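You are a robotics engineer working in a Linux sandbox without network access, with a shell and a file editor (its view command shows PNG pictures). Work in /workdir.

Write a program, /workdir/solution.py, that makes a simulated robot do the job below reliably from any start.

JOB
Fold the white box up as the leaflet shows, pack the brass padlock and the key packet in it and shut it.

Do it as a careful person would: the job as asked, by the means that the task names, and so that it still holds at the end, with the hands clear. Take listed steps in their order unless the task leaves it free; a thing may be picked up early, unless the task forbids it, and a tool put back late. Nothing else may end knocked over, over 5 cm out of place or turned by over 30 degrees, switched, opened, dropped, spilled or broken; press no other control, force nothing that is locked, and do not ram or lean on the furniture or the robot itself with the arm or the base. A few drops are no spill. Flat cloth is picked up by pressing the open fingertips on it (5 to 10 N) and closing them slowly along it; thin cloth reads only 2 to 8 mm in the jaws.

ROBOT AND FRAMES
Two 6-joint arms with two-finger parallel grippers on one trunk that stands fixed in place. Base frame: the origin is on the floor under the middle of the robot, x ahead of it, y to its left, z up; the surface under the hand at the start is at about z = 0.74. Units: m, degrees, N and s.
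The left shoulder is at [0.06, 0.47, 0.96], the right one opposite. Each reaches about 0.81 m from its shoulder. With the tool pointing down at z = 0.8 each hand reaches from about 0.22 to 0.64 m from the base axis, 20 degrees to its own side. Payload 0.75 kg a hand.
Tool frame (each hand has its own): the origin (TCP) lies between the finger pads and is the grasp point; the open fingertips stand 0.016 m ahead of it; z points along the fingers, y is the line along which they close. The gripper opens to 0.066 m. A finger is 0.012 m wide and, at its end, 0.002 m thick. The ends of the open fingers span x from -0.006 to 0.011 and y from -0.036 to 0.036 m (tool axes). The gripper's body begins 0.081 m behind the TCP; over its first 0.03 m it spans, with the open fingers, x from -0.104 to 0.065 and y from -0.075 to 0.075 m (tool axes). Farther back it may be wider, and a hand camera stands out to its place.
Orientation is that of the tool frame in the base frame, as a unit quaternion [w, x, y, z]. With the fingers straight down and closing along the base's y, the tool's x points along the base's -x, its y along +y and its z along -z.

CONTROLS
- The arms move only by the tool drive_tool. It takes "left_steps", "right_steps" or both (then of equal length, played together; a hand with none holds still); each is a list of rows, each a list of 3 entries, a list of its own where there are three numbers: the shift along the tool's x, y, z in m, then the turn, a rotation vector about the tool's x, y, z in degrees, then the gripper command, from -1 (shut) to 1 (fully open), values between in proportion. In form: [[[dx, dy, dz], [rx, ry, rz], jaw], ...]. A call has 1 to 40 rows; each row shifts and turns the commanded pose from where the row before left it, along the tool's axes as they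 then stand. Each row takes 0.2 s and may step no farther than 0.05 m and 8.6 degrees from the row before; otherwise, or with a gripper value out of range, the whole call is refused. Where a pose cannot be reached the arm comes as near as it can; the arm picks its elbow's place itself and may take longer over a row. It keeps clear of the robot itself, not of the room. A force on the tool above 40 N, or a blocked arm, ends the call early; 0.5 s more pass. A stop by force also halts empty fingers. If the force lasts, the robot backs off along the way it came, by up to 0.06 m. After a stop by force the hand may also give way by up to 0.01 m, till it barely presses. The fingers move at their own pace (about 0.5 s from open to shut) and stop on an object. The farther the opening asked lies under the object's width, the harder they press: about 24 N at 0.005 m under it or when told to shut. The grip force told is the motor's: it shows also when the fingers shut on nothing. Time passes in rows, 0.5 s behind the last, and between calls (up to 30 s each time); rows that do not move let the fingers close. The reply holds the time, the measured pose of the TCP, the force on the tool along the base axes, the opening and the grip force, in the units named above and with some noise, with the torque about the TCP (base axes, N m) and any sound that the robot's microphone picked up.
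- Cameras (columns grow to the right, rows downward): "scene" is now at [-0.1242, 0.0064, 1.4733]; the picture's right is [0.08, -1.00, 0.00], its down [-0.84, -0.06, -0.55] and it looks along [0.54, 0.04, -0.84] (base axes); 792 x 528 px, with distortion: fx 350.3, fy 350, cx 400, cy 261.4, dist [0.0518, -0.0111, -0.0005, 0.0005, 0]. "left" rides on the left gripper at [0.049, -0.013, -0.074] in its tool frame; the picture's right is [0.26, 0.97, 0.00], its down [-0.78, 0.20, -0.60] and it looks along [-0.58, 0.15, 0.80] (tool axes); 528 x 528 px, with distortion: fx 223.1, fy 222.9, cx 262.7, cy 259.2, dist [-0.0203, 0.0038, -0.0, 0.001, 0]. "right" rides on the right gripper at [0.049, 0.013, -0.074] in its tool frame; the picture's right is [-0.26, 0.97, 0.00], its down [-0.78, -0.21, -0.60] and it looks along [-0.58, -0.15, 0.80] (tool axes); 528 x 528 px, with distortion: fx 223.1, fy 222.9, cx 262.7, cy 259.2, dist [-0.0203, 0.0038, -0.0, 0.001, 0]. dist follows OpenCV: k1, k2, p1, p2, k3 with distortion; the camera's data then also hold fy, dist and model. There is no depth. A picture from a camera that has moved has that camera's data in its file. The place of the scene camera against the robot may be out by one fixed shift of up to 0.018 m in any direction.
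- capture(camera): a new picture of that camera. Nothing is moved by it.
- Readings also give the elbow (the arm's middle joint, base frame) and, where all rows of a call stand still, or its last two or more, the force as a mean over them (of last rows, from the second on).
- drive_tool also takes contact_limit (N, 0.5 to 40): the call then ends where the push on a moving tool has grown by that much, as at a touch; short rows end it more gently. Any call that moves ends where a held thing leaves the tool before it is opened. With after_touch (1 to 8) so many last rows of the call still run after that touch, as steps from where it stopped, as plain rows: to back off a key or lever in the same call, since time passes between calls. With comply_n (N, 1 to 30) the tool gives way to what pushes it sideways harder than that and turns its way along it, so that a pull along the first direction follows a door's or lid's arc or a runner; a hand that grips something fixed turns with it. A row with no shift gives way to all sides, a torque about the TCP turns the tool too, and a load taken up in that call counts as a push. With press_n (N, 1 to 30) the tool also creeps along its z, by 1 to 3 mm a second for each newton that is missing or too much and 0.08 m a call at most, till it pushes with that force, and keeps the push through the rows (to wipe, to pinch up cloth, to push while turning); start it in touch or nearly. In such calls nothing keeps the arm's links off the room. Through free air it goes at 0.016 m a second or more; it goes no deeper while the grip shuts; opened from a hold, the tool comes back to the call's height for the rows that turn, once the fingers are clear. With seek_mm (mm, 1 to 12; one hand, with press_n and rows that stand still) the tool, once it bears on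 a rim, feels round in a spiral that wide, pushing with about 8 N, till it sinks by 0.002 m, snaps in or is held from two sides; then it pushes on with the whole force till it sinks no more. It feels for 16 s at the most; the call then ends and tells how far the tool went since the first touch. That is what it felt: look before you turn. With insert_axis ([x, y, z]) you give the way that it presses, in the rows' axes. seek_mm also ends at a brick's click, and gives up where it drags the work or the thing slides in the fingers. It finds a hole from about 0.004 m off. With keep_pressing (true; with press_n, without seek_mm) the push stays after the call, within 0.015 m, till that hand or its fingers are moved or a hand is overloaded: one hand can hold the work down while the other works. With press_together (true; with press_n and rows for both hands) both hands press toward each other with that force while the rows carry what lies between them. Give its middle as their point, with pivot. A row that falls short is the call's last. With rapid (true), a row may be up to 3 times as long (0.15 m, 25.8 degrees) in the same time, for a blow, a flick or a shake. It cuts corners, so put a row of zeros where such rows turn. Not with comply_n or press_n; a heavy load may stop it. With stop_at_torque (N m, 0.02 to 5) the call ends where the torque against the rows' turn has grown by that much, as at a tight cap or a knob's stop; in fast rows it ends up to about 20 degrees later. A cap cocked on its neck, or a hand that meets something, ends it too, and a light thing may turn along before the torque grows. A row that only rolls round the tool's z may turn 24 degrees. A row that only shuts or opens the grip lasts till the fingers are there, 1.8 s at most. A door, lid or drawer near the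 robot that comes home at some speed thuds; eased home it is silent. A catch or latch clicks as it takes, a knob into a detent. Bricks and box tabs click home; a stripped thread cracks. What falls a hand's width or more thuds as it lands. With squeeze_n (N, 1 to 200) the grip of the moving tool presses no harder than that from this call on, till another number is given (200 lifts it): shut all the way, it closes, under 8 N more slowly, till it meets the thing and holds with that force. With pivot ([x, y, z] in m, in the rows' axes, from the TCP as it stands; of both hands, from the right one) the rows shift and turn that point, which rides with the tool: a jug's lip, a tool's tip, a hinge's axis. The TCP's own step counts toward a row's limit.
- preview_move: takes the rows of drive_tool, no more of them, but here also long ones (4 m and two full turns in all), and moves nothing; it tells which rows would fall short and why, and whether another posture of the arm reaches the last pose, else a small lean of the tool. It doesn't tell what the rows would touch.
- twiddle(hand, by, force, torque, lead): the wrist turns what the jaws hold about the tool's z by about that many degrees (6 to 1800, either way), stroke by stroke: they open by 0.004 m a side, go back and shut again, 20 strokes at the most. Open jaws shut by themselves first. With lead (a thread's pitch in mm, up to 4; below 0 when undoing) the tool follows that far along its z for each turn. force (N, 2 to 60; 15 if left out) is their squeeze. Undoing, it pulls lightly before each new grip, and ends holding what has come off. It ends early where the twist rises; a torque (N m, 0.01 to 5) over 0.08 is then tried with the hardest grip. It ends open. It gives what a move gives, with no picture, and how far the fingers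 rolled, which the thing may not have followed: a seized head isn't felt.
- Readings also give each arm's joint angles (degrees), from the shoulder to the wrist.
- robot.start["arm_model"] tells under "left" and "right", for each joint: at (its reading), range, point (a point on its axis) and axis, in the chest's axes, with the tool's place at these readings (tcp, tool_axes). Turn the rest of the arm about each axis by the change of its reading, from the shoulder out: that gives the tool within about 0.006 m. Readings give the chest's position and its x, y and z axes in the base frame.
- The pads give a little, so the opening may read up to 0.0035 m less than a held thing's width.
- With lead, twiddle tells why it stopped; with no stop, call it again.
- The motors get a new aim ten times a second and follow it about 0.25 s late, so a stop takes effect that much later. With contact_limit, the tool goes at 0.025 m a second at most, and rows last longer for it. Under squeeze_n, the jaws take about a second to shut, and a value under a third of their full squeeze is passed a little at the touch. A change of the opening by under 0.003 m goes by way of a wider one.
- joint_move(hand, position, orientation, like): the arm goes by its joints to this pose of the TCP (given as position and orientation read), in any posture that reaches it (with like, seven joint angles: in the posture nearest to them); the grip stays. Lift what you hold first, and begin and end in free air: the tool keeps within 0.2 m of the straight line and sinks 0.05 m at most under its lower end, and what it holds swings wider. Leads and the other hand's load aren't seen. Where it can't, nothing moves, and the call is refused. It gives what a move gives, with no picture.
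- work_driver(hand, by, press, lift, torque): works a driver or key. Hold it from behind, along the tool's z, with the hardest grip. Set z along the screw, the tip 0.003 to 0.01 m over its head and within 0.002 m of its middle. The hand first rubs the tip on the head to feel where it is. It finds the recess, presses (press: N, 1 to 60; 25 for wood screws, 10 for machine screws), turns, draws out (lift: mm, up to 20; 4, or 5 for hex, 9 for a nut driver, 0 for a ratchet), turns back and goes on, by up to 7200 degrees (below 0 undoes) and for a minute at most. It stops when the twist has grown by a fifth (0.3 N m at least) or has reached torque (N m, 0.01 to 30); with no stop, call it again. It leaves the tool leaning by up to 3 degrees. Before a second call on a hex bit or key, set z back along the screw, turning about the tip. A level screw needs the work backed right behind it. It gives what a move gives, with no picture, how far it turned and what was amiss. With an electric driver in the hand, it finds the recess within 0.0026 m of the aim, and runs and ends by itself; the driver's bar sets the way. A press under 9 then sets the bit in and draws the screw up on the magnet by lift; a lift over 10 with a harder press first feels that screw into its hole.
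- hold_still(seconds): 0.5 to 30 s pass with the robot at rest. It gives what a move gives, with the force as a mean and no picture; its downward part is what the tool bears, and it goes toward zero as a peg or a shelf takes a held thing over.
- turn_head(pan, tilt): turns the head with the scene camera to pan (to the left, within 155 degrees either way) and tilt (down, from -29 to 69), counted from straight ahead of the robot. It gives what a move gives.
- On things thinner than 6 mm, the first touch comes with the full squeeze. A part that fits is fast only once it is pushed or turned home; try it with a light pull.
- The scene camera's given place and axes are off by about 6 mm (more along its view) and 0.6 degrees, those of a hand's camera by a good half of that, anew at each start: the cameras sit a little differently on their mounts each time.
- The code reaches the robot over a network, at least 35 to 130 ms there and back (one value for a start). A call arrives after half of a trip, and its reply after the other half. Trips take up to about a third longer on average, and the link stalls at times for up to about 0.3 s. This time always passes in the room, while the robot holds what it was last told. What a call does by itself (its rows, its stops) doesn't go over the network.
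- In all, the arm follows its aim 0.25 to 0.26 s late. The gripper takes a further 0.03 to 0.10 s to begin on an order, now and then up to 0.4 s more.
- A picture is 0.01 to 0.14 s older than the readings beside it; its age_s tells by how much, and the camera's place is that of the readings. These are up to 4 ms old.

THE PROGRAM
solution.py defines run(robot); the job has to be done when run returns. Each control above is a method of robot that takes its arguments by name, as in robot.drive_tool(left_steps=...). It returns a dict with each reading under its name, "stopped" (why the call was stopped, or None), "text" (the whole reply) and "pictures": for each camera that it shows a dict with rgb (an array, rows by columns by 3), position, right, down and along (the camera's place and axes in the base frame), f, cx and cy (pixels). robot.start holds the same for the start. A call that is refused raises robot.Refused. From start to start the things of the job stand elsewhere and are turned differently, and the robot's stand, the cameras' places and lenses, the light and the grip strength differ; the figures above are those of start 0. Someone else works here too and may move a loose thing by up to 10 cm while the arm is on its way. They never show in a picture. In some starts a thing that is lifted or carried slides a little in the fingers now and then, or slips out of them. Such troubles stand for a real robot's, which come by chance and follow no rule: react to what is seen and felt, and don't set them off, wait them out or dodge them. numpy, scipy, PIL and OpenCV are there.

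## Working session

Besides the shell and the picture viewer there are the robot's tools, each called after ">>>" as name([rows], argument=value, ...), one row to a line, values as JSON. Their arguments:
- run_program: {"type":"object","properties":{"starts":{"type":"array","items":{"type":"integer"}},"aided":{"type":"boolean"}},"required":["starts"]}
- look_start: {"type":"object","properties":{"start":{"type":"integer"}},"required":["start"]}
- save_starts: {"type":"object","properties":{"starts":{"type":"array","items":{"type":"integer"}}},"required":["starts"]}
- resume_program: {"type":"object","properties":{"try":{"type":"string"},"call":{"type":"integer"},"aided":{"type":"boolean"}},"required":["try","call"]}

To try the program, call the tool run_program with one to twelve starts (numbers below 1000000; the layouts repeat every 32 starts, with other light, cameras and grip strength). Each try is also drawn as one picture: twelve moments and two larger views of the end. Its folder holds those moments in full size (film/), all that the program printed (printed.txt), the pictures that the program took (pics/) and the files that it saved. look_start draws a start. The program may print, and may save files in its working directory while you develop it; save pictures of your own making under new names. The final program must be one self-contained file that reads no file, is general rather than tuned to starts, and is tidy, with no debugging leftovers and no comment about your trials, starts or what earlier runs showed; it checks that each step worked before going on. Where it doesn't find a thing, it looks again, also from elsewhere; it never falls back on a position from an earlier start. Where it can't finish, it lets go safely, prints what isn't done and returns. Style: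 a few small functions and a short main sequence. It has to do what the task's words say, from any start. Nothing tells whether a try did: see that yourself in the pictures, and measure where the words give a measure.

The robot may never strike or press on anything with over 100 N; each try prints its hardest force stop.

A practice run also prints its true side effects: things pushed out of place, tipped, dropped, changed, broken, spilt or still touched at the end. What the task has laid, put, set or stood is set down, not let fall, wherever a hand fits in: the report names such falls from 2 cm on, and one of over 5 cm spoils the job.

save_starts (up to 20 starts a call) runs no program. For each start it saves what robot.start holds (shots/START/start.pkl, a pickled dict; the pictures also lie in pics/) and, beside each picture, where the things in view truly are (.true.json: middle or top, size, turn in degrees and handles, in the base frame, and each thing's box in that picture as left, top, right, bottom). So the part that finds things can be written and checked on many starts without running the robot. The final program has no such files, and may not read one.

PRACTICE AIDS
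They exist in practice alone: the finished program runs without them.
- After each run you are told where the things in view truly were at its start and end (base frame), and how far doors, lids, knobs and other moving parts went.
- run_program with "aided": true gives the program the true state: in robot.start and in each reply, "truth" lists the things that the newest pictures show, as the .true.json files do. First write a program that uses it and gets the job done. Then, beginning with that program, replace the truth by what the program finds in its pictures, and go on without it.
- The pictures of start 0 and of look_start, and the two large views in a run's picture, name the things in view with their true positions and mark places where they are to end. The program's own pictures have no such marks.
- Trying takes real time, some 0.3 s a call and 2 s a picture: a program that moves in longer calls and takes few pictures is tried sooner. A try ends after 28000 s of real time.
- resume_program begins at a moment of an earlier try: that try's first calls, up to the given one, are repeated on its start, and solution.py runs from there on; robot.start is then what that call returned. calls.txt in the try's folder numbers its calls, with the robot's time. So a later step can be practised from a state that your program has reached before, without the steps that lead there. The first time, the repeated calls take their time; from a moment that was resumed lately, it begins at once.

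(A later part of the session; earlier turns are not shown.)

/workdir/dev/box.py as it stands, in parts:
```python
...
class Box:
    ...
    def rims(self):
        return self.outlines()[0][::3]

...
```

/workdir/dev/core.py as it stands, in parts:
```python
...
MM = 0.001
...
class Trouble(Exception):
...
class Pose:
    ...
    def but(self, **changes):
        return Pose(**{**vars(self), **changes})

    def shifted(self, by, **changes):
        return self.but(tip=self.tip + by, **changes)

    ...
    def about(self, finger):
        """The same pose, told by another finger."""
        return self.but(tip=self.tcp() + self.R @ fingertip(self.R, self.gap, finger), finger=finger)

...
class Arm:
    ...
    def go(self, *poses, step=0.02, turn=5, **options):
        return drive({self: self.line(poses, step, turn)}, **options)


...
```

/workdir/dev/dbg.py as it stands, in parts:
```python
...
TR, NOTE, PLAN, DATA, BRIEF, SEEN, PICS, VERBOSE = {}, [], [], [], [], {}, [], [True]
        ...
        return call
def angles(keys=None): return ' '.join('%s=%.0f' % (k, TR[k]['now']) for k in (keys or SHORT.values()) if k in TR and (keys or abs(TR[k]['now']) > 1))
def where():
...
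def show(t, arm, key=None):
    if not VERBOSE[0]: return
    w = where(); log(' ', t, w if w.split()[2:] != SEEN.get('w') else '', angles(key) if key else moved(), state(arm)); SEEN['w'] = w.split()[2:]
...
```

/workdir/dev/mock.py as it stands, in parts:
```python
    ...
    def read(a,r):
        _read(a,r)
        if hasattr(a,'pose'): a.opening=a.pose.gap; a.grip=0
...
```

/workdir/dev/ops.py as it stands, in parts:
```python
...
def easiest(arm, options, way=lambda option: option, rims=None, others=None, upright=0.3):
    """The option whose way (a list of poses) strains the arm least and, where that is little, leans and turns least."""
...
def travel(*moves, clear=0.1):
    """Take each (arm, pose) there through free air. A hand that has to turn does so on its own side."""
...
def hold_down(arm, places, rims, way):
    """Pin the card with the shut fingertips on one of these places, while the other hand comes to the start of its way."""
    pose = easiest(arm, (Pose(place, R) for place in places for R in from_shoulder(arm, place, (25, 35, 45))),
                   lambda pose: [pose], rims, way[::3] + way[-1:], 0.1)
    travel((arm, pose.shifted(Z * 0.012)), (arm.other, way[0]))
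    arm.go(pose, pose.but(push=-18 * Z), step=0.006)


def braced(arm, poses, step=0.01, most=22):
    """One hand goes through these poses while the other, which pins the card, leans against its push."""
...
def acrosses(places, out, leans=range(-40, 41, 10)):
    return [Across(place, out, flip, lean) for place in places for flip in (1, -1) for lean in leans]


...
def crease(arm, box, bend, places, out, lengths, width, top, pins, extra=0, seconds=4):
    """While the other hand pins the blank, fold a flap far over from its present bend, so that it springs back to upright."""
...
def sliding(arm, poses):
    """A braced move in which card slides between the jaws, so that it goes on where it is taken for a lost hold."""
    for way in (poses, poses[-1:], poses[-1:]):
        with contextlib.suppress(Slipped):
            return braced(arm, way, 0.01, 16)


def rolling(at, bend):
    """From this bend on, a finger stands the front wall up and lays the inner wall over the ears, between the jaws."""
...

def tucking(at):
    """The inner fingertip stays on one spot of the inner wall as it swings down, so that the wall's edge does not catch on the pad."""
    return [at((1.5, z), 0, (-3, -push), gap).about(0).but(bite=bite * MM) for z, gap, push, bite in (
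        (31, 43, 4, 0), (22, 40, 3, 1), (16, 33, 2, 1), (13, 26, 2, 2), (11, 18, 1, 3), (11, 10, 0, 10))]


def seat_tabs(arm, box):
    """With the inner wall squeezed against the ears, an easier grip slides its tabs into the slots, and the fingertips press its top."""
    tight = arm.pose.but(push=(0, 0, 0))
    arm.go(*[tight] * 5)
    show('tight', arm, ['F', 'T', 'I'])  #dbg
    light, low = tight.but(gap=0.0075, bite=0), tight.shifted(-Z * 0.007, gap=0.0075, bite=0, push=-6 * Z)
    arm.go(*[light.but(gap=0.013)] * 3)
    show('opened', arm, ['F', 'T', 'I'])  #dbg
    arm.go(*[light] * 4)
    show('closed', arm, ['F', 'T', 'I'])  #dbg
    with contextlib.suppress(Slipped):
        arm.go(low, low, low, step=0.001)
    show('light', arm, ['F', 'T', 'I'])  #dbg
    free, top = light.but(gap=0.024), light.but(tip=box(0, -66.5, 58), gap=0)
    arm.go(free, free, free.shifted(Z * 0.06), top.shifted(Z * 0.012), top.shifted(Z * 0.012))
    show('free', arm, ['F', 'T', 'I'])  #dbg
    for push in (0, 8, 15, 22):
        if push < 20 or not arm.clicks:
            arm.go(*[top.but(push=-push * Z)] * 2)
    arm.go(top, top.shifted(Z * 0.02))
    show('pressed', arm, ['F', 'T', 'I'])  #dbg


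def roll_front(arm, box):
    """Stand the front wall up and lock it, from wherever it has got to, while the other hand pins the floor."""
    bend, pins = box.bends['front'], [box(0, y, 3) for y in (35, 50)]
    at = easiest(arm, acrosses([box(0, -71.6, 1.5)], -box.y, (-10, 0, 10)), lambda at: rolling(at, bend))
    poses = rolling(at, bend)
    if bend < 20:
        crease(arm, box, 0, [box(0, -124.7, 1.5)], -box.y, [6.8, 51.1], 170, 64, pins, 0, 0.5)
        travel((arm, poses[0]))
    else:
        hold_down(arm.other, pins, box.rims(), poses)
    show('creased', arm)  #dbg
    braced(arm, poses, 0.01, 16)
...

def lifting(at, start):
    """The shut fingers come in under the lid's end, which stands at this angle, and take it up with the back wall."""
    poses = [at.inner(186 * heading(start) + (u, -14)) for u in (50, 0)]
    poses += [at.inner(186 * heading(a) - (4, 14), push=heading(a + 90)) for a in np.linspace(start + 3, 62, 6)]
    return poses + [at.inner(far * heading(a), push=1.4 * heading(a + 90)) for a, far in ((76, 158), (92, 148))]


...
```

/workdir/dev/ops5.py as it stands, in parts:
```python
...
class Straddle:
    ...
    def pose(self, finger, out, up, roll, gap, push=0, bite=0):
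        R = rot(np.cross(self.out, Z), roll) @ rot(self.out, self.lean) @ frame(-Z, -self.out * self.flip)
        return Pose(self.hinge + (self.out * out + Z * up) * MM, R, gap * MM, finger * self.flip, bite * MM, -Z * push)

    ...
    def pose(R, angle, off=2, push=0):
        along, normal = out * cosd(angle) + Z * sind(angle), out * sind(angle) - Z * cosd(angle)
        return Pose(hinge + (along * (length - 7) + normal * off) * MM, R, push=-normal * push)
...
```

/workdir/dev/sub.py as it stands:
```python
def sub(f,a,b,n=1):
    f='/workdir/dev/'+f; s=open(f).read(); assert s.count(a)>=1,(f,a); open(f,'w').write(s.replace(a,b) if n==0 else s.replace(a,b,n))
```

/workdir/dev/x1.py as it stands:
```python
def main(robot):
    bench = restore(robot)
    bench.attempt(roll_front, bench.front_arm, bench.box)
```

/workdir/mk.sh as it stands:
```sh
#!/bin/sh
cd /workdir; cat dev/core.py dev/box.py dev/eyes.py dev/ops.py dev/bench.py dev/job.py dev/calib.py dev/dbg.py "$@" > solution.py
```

```bash
cd /workdir && python3 - <<'E'
import sys,re; sys.path.insert(0,'/workdir/dev')
s=open('dev/ops.py').read()
a=s.index('def tucking(at):'); b=s.index('def lifting(at, start):')
new='''def tucking(at):
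    """The inner fingertip follows the inner wall's end down as the jaws shut; higher up, the pad would catch that edge."""
    return [at((1.5, z), 0, (-3, -push), gap).about(0).but(bite=bite * MM) for z, gap, push, bite in (
        (27, 43, 5, 0), (16, 43, 5, 0), (13, 35, 5, 2), (11, 26, 5, 4), (10, 18, 4, 6), (10, 10, 3, 10))]


def seat_tabs(arm, box):
    """The jaws, which squeeze the inner wall against the ears, slide its tabs down into the slots. The fingertips then press its top."""
    tight = arm.pose.but(push=(0, 0, 0))
    for push in (10, 15, 20, 24):
        if not arm.clicks:
            with contextlib.suppress(Slipped):
                arm.go(*[tight.shifted(-Z * 0.003, push=-push * Z)] * 3)
            show('push%d' % push, arm, ['F', 'T', 'I'])  #dbg
    free, top = tight.but(gap=0.024, bite=0), tight.but(tip=box(0, -66.5, 58), gap=0, bite=0)
    arm.go(free, free, free.shifted(Z * 0.06), top.shifted(Z * 0.012), top.shifted(Z * 0.012))
    show('free', arm, ['F', 'T', 'I'])  #dbg
    for push in (0, 8, 15, 22):
        if push < 20 or not arm.clicks:
            arm.go(*[top.but(push=-push * Z)] * 2)
    arm.go(top, top.shifted(Z * 0.02))
    show('pressed', arm, ['F', 'T', 'I'])  #dbg


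def roll_front(arm, box):
    """Stand the front wall up and lock it, from wherever it has got to, while the other hand pins the floor."""
    bend, pins = box.bends['front'], [box(0, y, 3) for y in (35, 50)]
    at = easiest(arm, acrosses([box(0, -71.6, 1.5)], -box.y, (-10, 0, 10)), lambda at: rolling(at, bend))
    poses = rolling(at, bend) + tucking(at)
    if bend < 20:
        crease(arm, box, 0, [box(0, -124.7, 1.5)], -box.y, [6.8, 51.1], 170, 64, pins, 0, 0.5)
        travel((arm, poses[0]))
    else:
        hold_down(arm.other, pins, box.rims(), poses)
    show('creased', arm)  #dbg
    braced(arm, poses[:-10], 0.01, 16)
    show('over', arm)  #dbg
    if SEEN.pop('fail', 0): raise Trouble('on purpose')  #dbg
    sliding(arm, poses[-10:] + poses[-1:] * 4)
    show('tight', arm, ['F', 'T', 'I'])  #dbg
    if arm.opening > 0.014:
        raise Trouble('the inner wall did not go down')
    seat_tabs(arm, box)


'''
open('dev/ops.py','w').write(s[:a]+new+s[b:])
from sub import sub
sub('dbg.py',"'%s=%.0f' % (k, TR[k]['now']) for k in (keys or","('%s=%.1f' if keys == ['F', 'T', 'I'] else '%s=%.0f') % (k, TR[k]['now']) for k in (keys or")
E
./mk.sh dev/x1.py; python3 -c "import solution"
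```

```text
(no output)
```

>>> resume_program(try="077_start4", call=231, aided=true)

```text
start 4: the program ran to its end; ended at 534 s after 26 calls; force stops 0; side effects: none; picture: runs/080_start4/film.png
truly, at the start (base frame, m): white box middle [0.337, -0.123, 0.741], turned -155.0 degrees; brass padlock middle [0.278, 0.11, 0.748], turned -80.0 degrees; white box inside top [0.338, -0.125, 0.743], turned -155.0 degrees; key packet middle [0.445, 0.174, 0.748], turned 123.0 degrees; white box back wall middle [0.378, -0.212, 0.741], turned to -0.0 degrees (shut 90.0, open 0.0); white box left back ear middle [0.481, -0.165, 0.741], turned to 0.0 degrees (shut 90.0, open 0.0); white box inner wall middle [0.271, 0.02, 0.741], turned to -0.0 degrees (shut 90.0, open 0.0); white box lid middle [0.417, -0.297, 0.741], turned to 0.0 degrees (shut 90.0, open 0.0); white box left side middle [0.44, -0.076, 0.741], turned to -0.0 degrees (shut 90.0, open 0.0); white box right back ear middle [0.275, -0.259, 0.741], turned to 0.0 degrees (shut 90.0, open 0.0); white box left front ear middle [0.399, 0.013, 0.741], turned to -0.0 degrees (shut 90.0, open 0.0); white box wall top middle [0.284, -0.007, 0.741], turned to -0.0 degrees (shut 90.0, open 0.0); white box right side middle [0.234, -0.171, 0.741], turned to -0.0 degrees (shut 90.0, open 0.0); white box left lid wing middle [0.511, -0.257, 0.741], turned to 0.0 degrees (shut 90.0, open 0.0); white box front wall middle [0.296, -0.034, 0.741], turned to -0.0 degrees (shut 90.0, open 0.0); white box right lid wing middle [0.326, -0.342, 0.741], turned to 0.0 degrees (shut 90.0, open 0.0)
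truly, at the end (base frame, m): white box middle [0.383, -0.029, 0.741], turned 179.0 degrees; brass padlock middle [0.307, 0.267, 0.748], turned -91.0 degrees; white box inside top [0.383, -0.031, 0.743], turned 179.0 degrees; key packet middle [0.448, 0.267, 0.748], turned 180.0 degrees; white box inner wall middle [0.385, 0.056, 0.806], turned to 39.3 degrees (shut 90.0, open 0.0); white box wall top middle [0.385, 0.077, 0.785], turned to 50.0 degrees (shut 90.0, open 0.0); white box right back ear middle [0.325, -0.095, 0.768], turned to 92.2 degrees (shut 90.0, open 0.0); white box back wall middle [0.382, -0.127, 0.742], turned to 0.3 degrees (shut 90.0, open 0.0); white box front wall middle [0.385, 0.06, 0.762], turned to 49.1 degrees (shut 90.0, open 0.0); white box left back ear middle [0.44, -0.097, 0.768], turned to 91.6 degrees (shut 90.0, open 0.0); white box lid middle [0.381, -0.22, 0.742], turned to -0.4 degrees (shut 90.0, open 0.0); white box left front ear middle [0.442, 0.039, 0.768], turned to 88.6 degrees (shut 90.0, open 0.0); white box right front ear middle [0.327, 0.041, 0.768], turned to 88.5 degrees (shut 90.0, open 0.0); white box right lid wing middle [0.279, -0.222, 0.742], turned to 0.1 degrees (shut 90.0, open 0.0); white box left lid wing middle [0.483, -0.225, 0.742], turned to 0.1 degrees (shut 90.0, open 0.0); white box right side middle [0.297, -0.028, 0.768], turned to 89.3 degrees (shut 90.0, open 0.0)
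truly, parts that move: white box back wall turns from 90 (shut) to 0 (open) degrees: -0 at the start, -0 to 0.3 on the way, 0.3 at the end; white box left back ear turns from 90 (shut) to 0 (open) degrees: 0 at the start, 0 to 92.5 on the way, 91.6 at the end; white box inner wall turns from 90 (shut) to 0 (open) degrees: -0 at the start, -0 to 76.5 on the way, 39.3 at the end; white box lid turns from 90 (shut) to 0 (open) degrees: 0 at the start, -0.4 to 0 on the way, -0.4 at the end; white box left side turns from 90 (shut) to 0 (open) degrees: -0 at the start, -0 to 91 on the way, 90 at the end; white box right back ear turns from 90 (shut) to 0 (open) degrees: 0 at the start, 0 to 93.3 on the way, 92.2 at the end; white box left front ear turns from 90 (shut) to 0 (open) degrees: -0 at the start, -0 to 95.6 on the way, 88.6 at the end; white box wall top turns from 90 (shut) to 0 (open) degrees: -0 at the start, -0 to 87.4 on the way, 50 at the end
END t534 box 383 -29 179  R=89 L=90 rf=88 lf=89 rb=92 lb=92 F=49 T=50 I=39
```

```bash
cd /workdir && cat runs/$(ls runs | tail -1)/log.txt | cut -c1-150
```

```text
look#7 0.93 t485 box 386 -21 180  d[1 0] 0.1 R=90(-1) L=91(-1) rf=91(+1) lf=96(+0) rb=93(+1) lb=92(+1) 
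  off 1 1st(-1 T=18 I=18) 2nd(-4 F=3 T=24) F=-0.0 T=41.7 I=20.2 [31. 40.] held - [31. 40.] F[-9. 15.  6.]
  creased t514 box 387 -21 180  T=19 I=7 l e[2 1 0] r[0 0 0] F[-4  2  5] g0.3/25
  over  F=83.6 T=42.1 I=17.7 l e[ 0 -4  4] r[0 0 0] F[-5  6  6] g56.6/1
  tight t525 box 388 -22 180  F=88.8 T=87.4 I=76.5 l e[ 3 -5  7] r[-1 -1  0] F[10 -9 -1] g19.0/32
  TROUBLE roll_front the inner wall did not go down t525 box 388 -22 180  rf=90 lf=90 F=89 T=87 I=76
  ! 527.0 right hand out of reach, approached as far as the arm can: row 1 (row 1: the arm can't take that pose from thi
END t534 box 383 -29 179  R=89 L=90 rf=88 lf=89 rb=92 lb=92 F=49 T=50 I=39
```

```bash
cd /workdir && python3 - <<'E'
import sys,re; sys.path.insert(0,'/workdir/dev')
from sub import sub
sub('ops.py',"(27, 43, 5, 0), (16, 43, 5, 0), (13, 35, 5, 2), (11, 26, 5, 4), (10, 18, 4, 6), (10, 10, 3, 10))]","(28, 43, 6, 0), (18, 38, 8, 0), (9, 33, 8, 0), (9, 33, 8, 0), (9, 33, 8, 0), (9, 22, 5, 4), (9, 10, 3, 10))]")
sub('ops.py',"""    braced(arm, poses[:-10], 0.01, 16)
    show('over', arm)  #dbg
    if SEEN.pop('fail', 0): raise Trouble('on purpose')  #dbg
    sliding(arm, poses[-10:] + poses[-1:] * 4)
""","""    braced(arm, poses[:-11], 0.01, 16)
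    show('over', arm)  #dbg
    if SEEN.pop('fail', 0): raise Trouble('on purpose')  #dbg
    sliding(arm, poses[-11:-2])
    show('down', arm, ['F', 'T', 'I'])  #dbg
    sliding(arm, poses[-2:] + poses[-1:] * 4)
""")
E
./mk.sh dev/x1.py; python3 -c "import solution"
```

```text
(no output)
```

>>> resume_program(try="077_start4", call=231, aided=true)

```text
start 4: the program ran to its end; ended at 539 s after 30 calls; force stops 0; side effects: pk box is still touched; picture: runs/081_start4/film.png
truly, at the start (base frame, m): white box middle [0.337, -0.123, 0.741], turned -155.0 degrees; brass padlock middle [0.278, 0.11, 0.748], turned -80.0 degrees; white box inside top [0.338, -0.125, 0.743], turned -155.0 degrees; key packet middle [0.445, 0.174, 0.748], turned 123.0 degrees; white box back wall middle [0.378, -0.212, 0.741], turned to -0.0 degrees (shut 90.0, open 0.0); white box left back ear middle [0.481, -0.165, 0.741], turned to 0.0 degrees (shut 90.0, open 0.0); white box inner wall middle [0.271, 0.02, 0.741], turned to -0.0 degrees (shut 90.0, open 0.0); white box lid middle [0.417, -0.297, 0.741], turned to 0.0 degrees (shut 90.0, open 0.0); white box left side middle [0.44, -0.076, 0.741], turned to -0.0 degrees (shut 90.0, open 0.0); white box right back ear middle [0.275, -0.259, 0.741], turned to 0.0 degrees (shut 90.0, open 0.0); white box left front ear middle [0.399, 0.013, 0.741], turned to -0.0 degrees (shut 90.0, open 0.0); white box wall top middle [0.284, -0.007, 0.741], turned to -0.0 degrees (shut 90.0, open 0.0); white box right side middle [0.234, -0.171, 0.741], turned to -0.0 degrees (shut 90.0, open 0.0); white box left lid wing middle [0.511, -0.257, 0.741], turned to 0.0 degrees (shut 90.0, open 0.0); white box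 front wall middle [0.296, -0.034, 0.741], turned to -0.0 degrees (shut 90.0, open 0.0); white box right lid wing middle [0.326, -0.342, 0.741], turned to 0.0 degrees (shut 90.0, open 0.0)
truly, at the end (base frame, m): white box middle [0.387, -0.021, 0.741], turned -180.0 degrees; brass padlock middle [0.307, 0.267, 0.748], turned -91.0 degrees; white box inside top [0.387, -0.022, 0.743], turned -180.0 degrees; key packet middle [0.448, 0.267, 0.748], turned 180.0 degrees; white box wall top middle [0.387, 0.048, 0.795], turned to 80.9 degrees (shut 90.0, open 0.0); white box back wall middle [0.388, -0.119, 0.741], turned to 0.2 degrees (shut 90.0, open 0.0); white box right back ear middle [0.331, -0.088, 0.767], turned to 92.8 degrees (shut 90.0, open 0.0); white box left back ear middle [0.444, -0.087, 0.767], turned to 92.1 degrees (shut 90.0, open 0.0); white box inner wall middle [0.387, 0.044, 0.769], turned to 98.3 degrees (shut 90.0, open 0.0); white box front wall middle [0.387, 0.051, 0.768], turned to 89.5 degrees (shut 90.0, open 0.0); white box left front ear middle [0.443, 0.048, 0.767], turned to 89.6 degrees (shut 90.0, open 0.0); white box right front ear middle [0.33, 0.047, 0.767], turned to 89.6 degrees (shut 90.0, open 0.0); white box right side middle [0.301, -0.021, 0.768], turned to 91.4 degrees (shut 90.0, open 0.0); white box left side middle [0.473, -0.02, 0.768], turned to 91.4 degrees (shut 90.0, open 0.0); white box lid middle [0.389, -0.212, 0.742], turned to -0.2 degrees (shut 90.0, open 0.0); white box right lid wing middle [0.287, -0.216, 0.742], turned to 0.0 degrees (shut 90.0, open 0.0)
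truly, parts that move: white box back wall turns from 90 (shut) to 0 (open) degrees: -0 at the start, -0 to 0.2 on the way, 0.2 at the end; white box left back ear turns from 90 (shut) to 0 (open) degrees: 0 at the start, 0 to 92.2 on the way, 92.1 at the end; white box inner wall turns from 90 (shut) to 0 (open) degrees: -0 at the start, -0 to 109.8 on the way, 98.3 at the end; white box lid turns from 90 (shut) to 0 (open) degrees: 0 at the start, -0.2 to 0 on the way, -0.2 at the end; white box left side turns from 90 (shut) to 0 (open) degrees: -0 at the start, -0 to 91.4 on the way, 91.4 at the end; white box right back ear turns from 90 (shut) to 0 (open) degrees: 0 at the start, 0 to 92.8 on the way, 92.8 at the end; white box left front ear turns from 90 (shut) to 0 (open) degrees: -0 at the start, -0 to 95.6 on the way, 89.6 at the end; white box wall top turns from 90 (shut) to 0 (open) degrees: -0 at the start, -0 to 98.1 on the way, 80.9 at the end
END t539 box 387 -21 180  R=91 L=91 rf=90 lf=90 rb=93 lb=92 F=90 T=81 I=98
```

```bash
cd /workdir && cat runs/$(ls runs | tail -1)/log.txt | cut -c1-150
```

```text
look#7 0.93 t485 box 386 -21 180  d[1 0] 0.1 R=90(-1) L=91(-1) rf=91(+1) lf=96(+0) rb=93(+1) lb=92(+1) 
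  off 0 1st(-1 T=18 I=18) 2nd(-3 F=3.9 T=22.2 I=19.1) F=0.1 T=39.5 I=21.0 [32. 39.] held - [32. 39.] F[-10.  16.   5.]
  creased t514 box 387 -21 180  T=18 I=8 l e[0 1 0] r[0 0 0] F[-5  3  5] g0.0/25
  over  F=84.8 T=40.0 I=18.3 l e[ 1 -4  4] r[-1  0  0] F[-5  6  6] g56.4/2
  down  F=90.5 T=98.1 I=53.9 l e[-1  0 -4] r[0 0 0] F[ 3 -2  6] g33.4/2
  tight  F=90.0 T=70.3 I=109.8 l e[-1  1 -4] r[0 0 0] F[ 9 -9 -9] g8.5/21
  push10  F=89.9 T=71.6 I=108.6 l e[-1  1 -2] r[0 0 0] F[ 4 -6 15] g8.5/20
  push15  F=89.9 T=73.6 I=106.7 l e[-1  1 -2] r[0 0 0] F[-3  2 18] g8.5/21
  push20  F=89.8 T=75.9 I=104.4 l e[-1  1 -2] r[0 0 0] F[ 0  0 20] g8.5/20
  push24  F=89.7 T=78.5 I=101.9 l e[-1  1 -3] r[0 0 0] F[ 1 -1 23] g8.5/20
  free  F=89.6 T=79.5 I=99.6 l e[ 2  3 -2] r[1 0 0] F[-7  9 -1] g0.0/23
  ! 536.1 heard: click, click
  pressed  F=89.5 T=80.9 I=98.3 l e[0 2 0] r[0 0 0] F[ 1  0 -6] g0.0/24
END t539 box 387 -21 180  R=91 L=91 rf=90 lf=90 rb=93 lb=92 F=90 T=81 I=98
```

```bash
cd /workdir && python3 - <<'E'
import sys,re; sys.path.insert(0,'/workdir/dev')
from sub import sub
sub('ops.py',"(28, 43, 6, 0), (18, 38, 8, 0), (9, 33, 8, 0), (9, 33, 8, 0), (9, 33, 8, 0), (9, 22, 5, 4), (9, 10, 3, 10))]","(28, 43, 6, 0), (19, 38, 7, 0), (11, 33, 7, 0), (11, 33, 7, 0), (11, 33, 7, 0), (11, 22, 4, 4), (11, 10, 2, 10))]")
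sub('ops.py',"""    for push in (10, 15, 20, 24):
        if not arm.clicks:
            with contextlib.suppress(Slipped):
                arm.go(*[tight.shifted(-Z * 0.003, push=-push * Z)] * 3)
            show('push%d' % push, arm, ['F', 'T', 'I'])  #dbg
""","""    with contextlib.suppress(Slipped):
        arm.go(*[tight.shifted(-Z * 0.003, push=-push * Z) for push in (10, 16, 20, 24) for _ in range(4)])
    show('slid', arm, ['F', 'T', 'I'])  #dbg
""")
sub('ops.py',"""    arm.go(free, free, free.shifted(Z * 0.06), top.shifted(Z * 0.012), top.shifted(Z * 0.012))
    show('free', arm, ['F', 'T', 'I'])  #dbg
    for push in (0, 8, 15, 22):
        if push < 20 or not arm.clicks:
            arm.go(*[top.but(push=-push * Z)] * 2)
    arm.go(top, top.shifted(Z * 0.02))
""","""    arm.go(free.but(push=-6 * Z), free, free.shifted(Z * 0.06), top.shifted(Z * 0.012), top.shifted(Z * 0.012))
    show('free', arm, ['F', 'T', 'I'])  #dbg
    arm.go(*[top.but(push=-push * Z) for push in (0, 8, 15, 22) for _ in range(3)], top, top.shifted(Z * 0.02))
""")
sub('ops.py',"""    sliding(arm, poses[-11:-2])
    show('down', arm, ['F', 'T', 'I'])  #dbg
    sliding(arm, poses[-2:] + poses[-1:] * 4)
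""","""    sliding(arm, poses[-11:] + poses[-1:] * 4)
""")
E
grep -n -A30 '^shut' runs/077_start11/log.txt | cut -c1-170; tail -12 runs/077_start11/log.txt | head -0; grep -B12 '^shut' runs/077_start11/log.txt | cut -c1-170
```

```text
79:shut
80-  s8 t743 box 390 32 180  T=89 I=91 B=61 lid=3 r e[-4  0  2] r[0 1 0] F[-3 -3 -4] g0.0/18
81-  s10 t745 box 391 32 180  B=89 lid=6 r e[-2 -1  1] r[0 0 0] F[-8 -8  2] g0.0/18
82-  s11  B=90 lid=20 r e[-2 -1  3] r[0 0 0] F[-7 -9  5] g20.1/0
83-  s12  T=90 I=89 lid=37 r e[-2  2  4] r[0 0 0] F[3 0 5] g50.2/0
84-  s13  lid=47 r e[-2  2  5] r[0 0 0] F[ 0 -3 10] g62.1/0
85-  s14 t750 box 391 33 180  rb=111 lb=110 r e[0 1 9] r[1 0 0] F[-14 -20  19] g58.2/0
86-  s9 t755 box 392 39 180  rb=97 lb=97 lid=59 r e[-2  2  1] r[0 0 0] F[-7 -8  6] g59.8/0
87-  p1  flap=78 l e[-1  1  0] r[0 0 0] F[-10   9   2] g0.0/18
88-  p2  flap=97 l e[-2 -3  1] r[0 0 0] F[-11   9   1] g0.0/18
89-  p3  flap=109 l e[-2 -1  0] r[0 0 1] F[-11  10   1] g0.0/18
90-  d1 t760 box 393 41 180  lid=61 flap=113 r e[-1  2  5] r[1 0 0] F[-10 -14  11] g59.4/0
91-  d2 t761 box 395 42 179  lid=66 flap=107 r e[0 3 7] r[1 0 0] F[-10 -15  15] g59.1/0
92-  away t762 box 394 42 179  rb=93 lb=92 lid=78 flap=97 l e[0 2 1] r[0 0 0] F[11 -6 -5] g0.0/18
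93-  d3  rb=90 lb=90 B=88 lid=94 flap=86 r e[-4 -1 -5] r[ 0  0 -1] F[ -8 -11   4] g59.6/0
94-  press  flap=84 l e[-2  4 -7] r[1 0 0] F[ 0  2 10] g0.0/18
95-look#380 0.92 t779 box 394 42 179  d[ 0 -2] 0.2 rb=90(+6) T=91(-3) I=88(+4) B=88(+0) lid=95(-2) flap=85(+1) 
96-END t779 box 394 42 179  R=90 L=90 rf=90 lf=90 rb=90 lb=90 F=90 T=91 I=88 B=88 lid=95 rw=93 lw=95 flap=85
  grip l e[ 1 -1 -1] r[0 0 0] F[-1  1  7] g39.9/23
look#331 0.74 t704 box 390 32 180  d[0 0] -0.1  
  found padlock 0.49 [424  37] 180 d[4 2] 2
  found packet 0.43 [482 227] 90 d[1 6] 1
  found packet 0.65 [479 220] 87 d[-2 -1] -2
  grip l e[0 0 2] r[0 0 0] F[-2  1  6] g42.8/23
  rehome False l e[ 5  1 -4] r[1 0 0] F[-2  2  1] g65.6/0
look#347 0.73 t726 box 390 32 180  d[1 0] -0.0  
  found packet 0.37 [358  39] 0 d[3 4] -2
  found packet 0.35 [348  47] 0 d[-7 12] -2
  rehome False l e[-4  0 -5] r[0 0 0] F[-8 10 -4] g65.6/0
  found packet 0.45 [352  47] 0 d[-3 12] -2
shut
```

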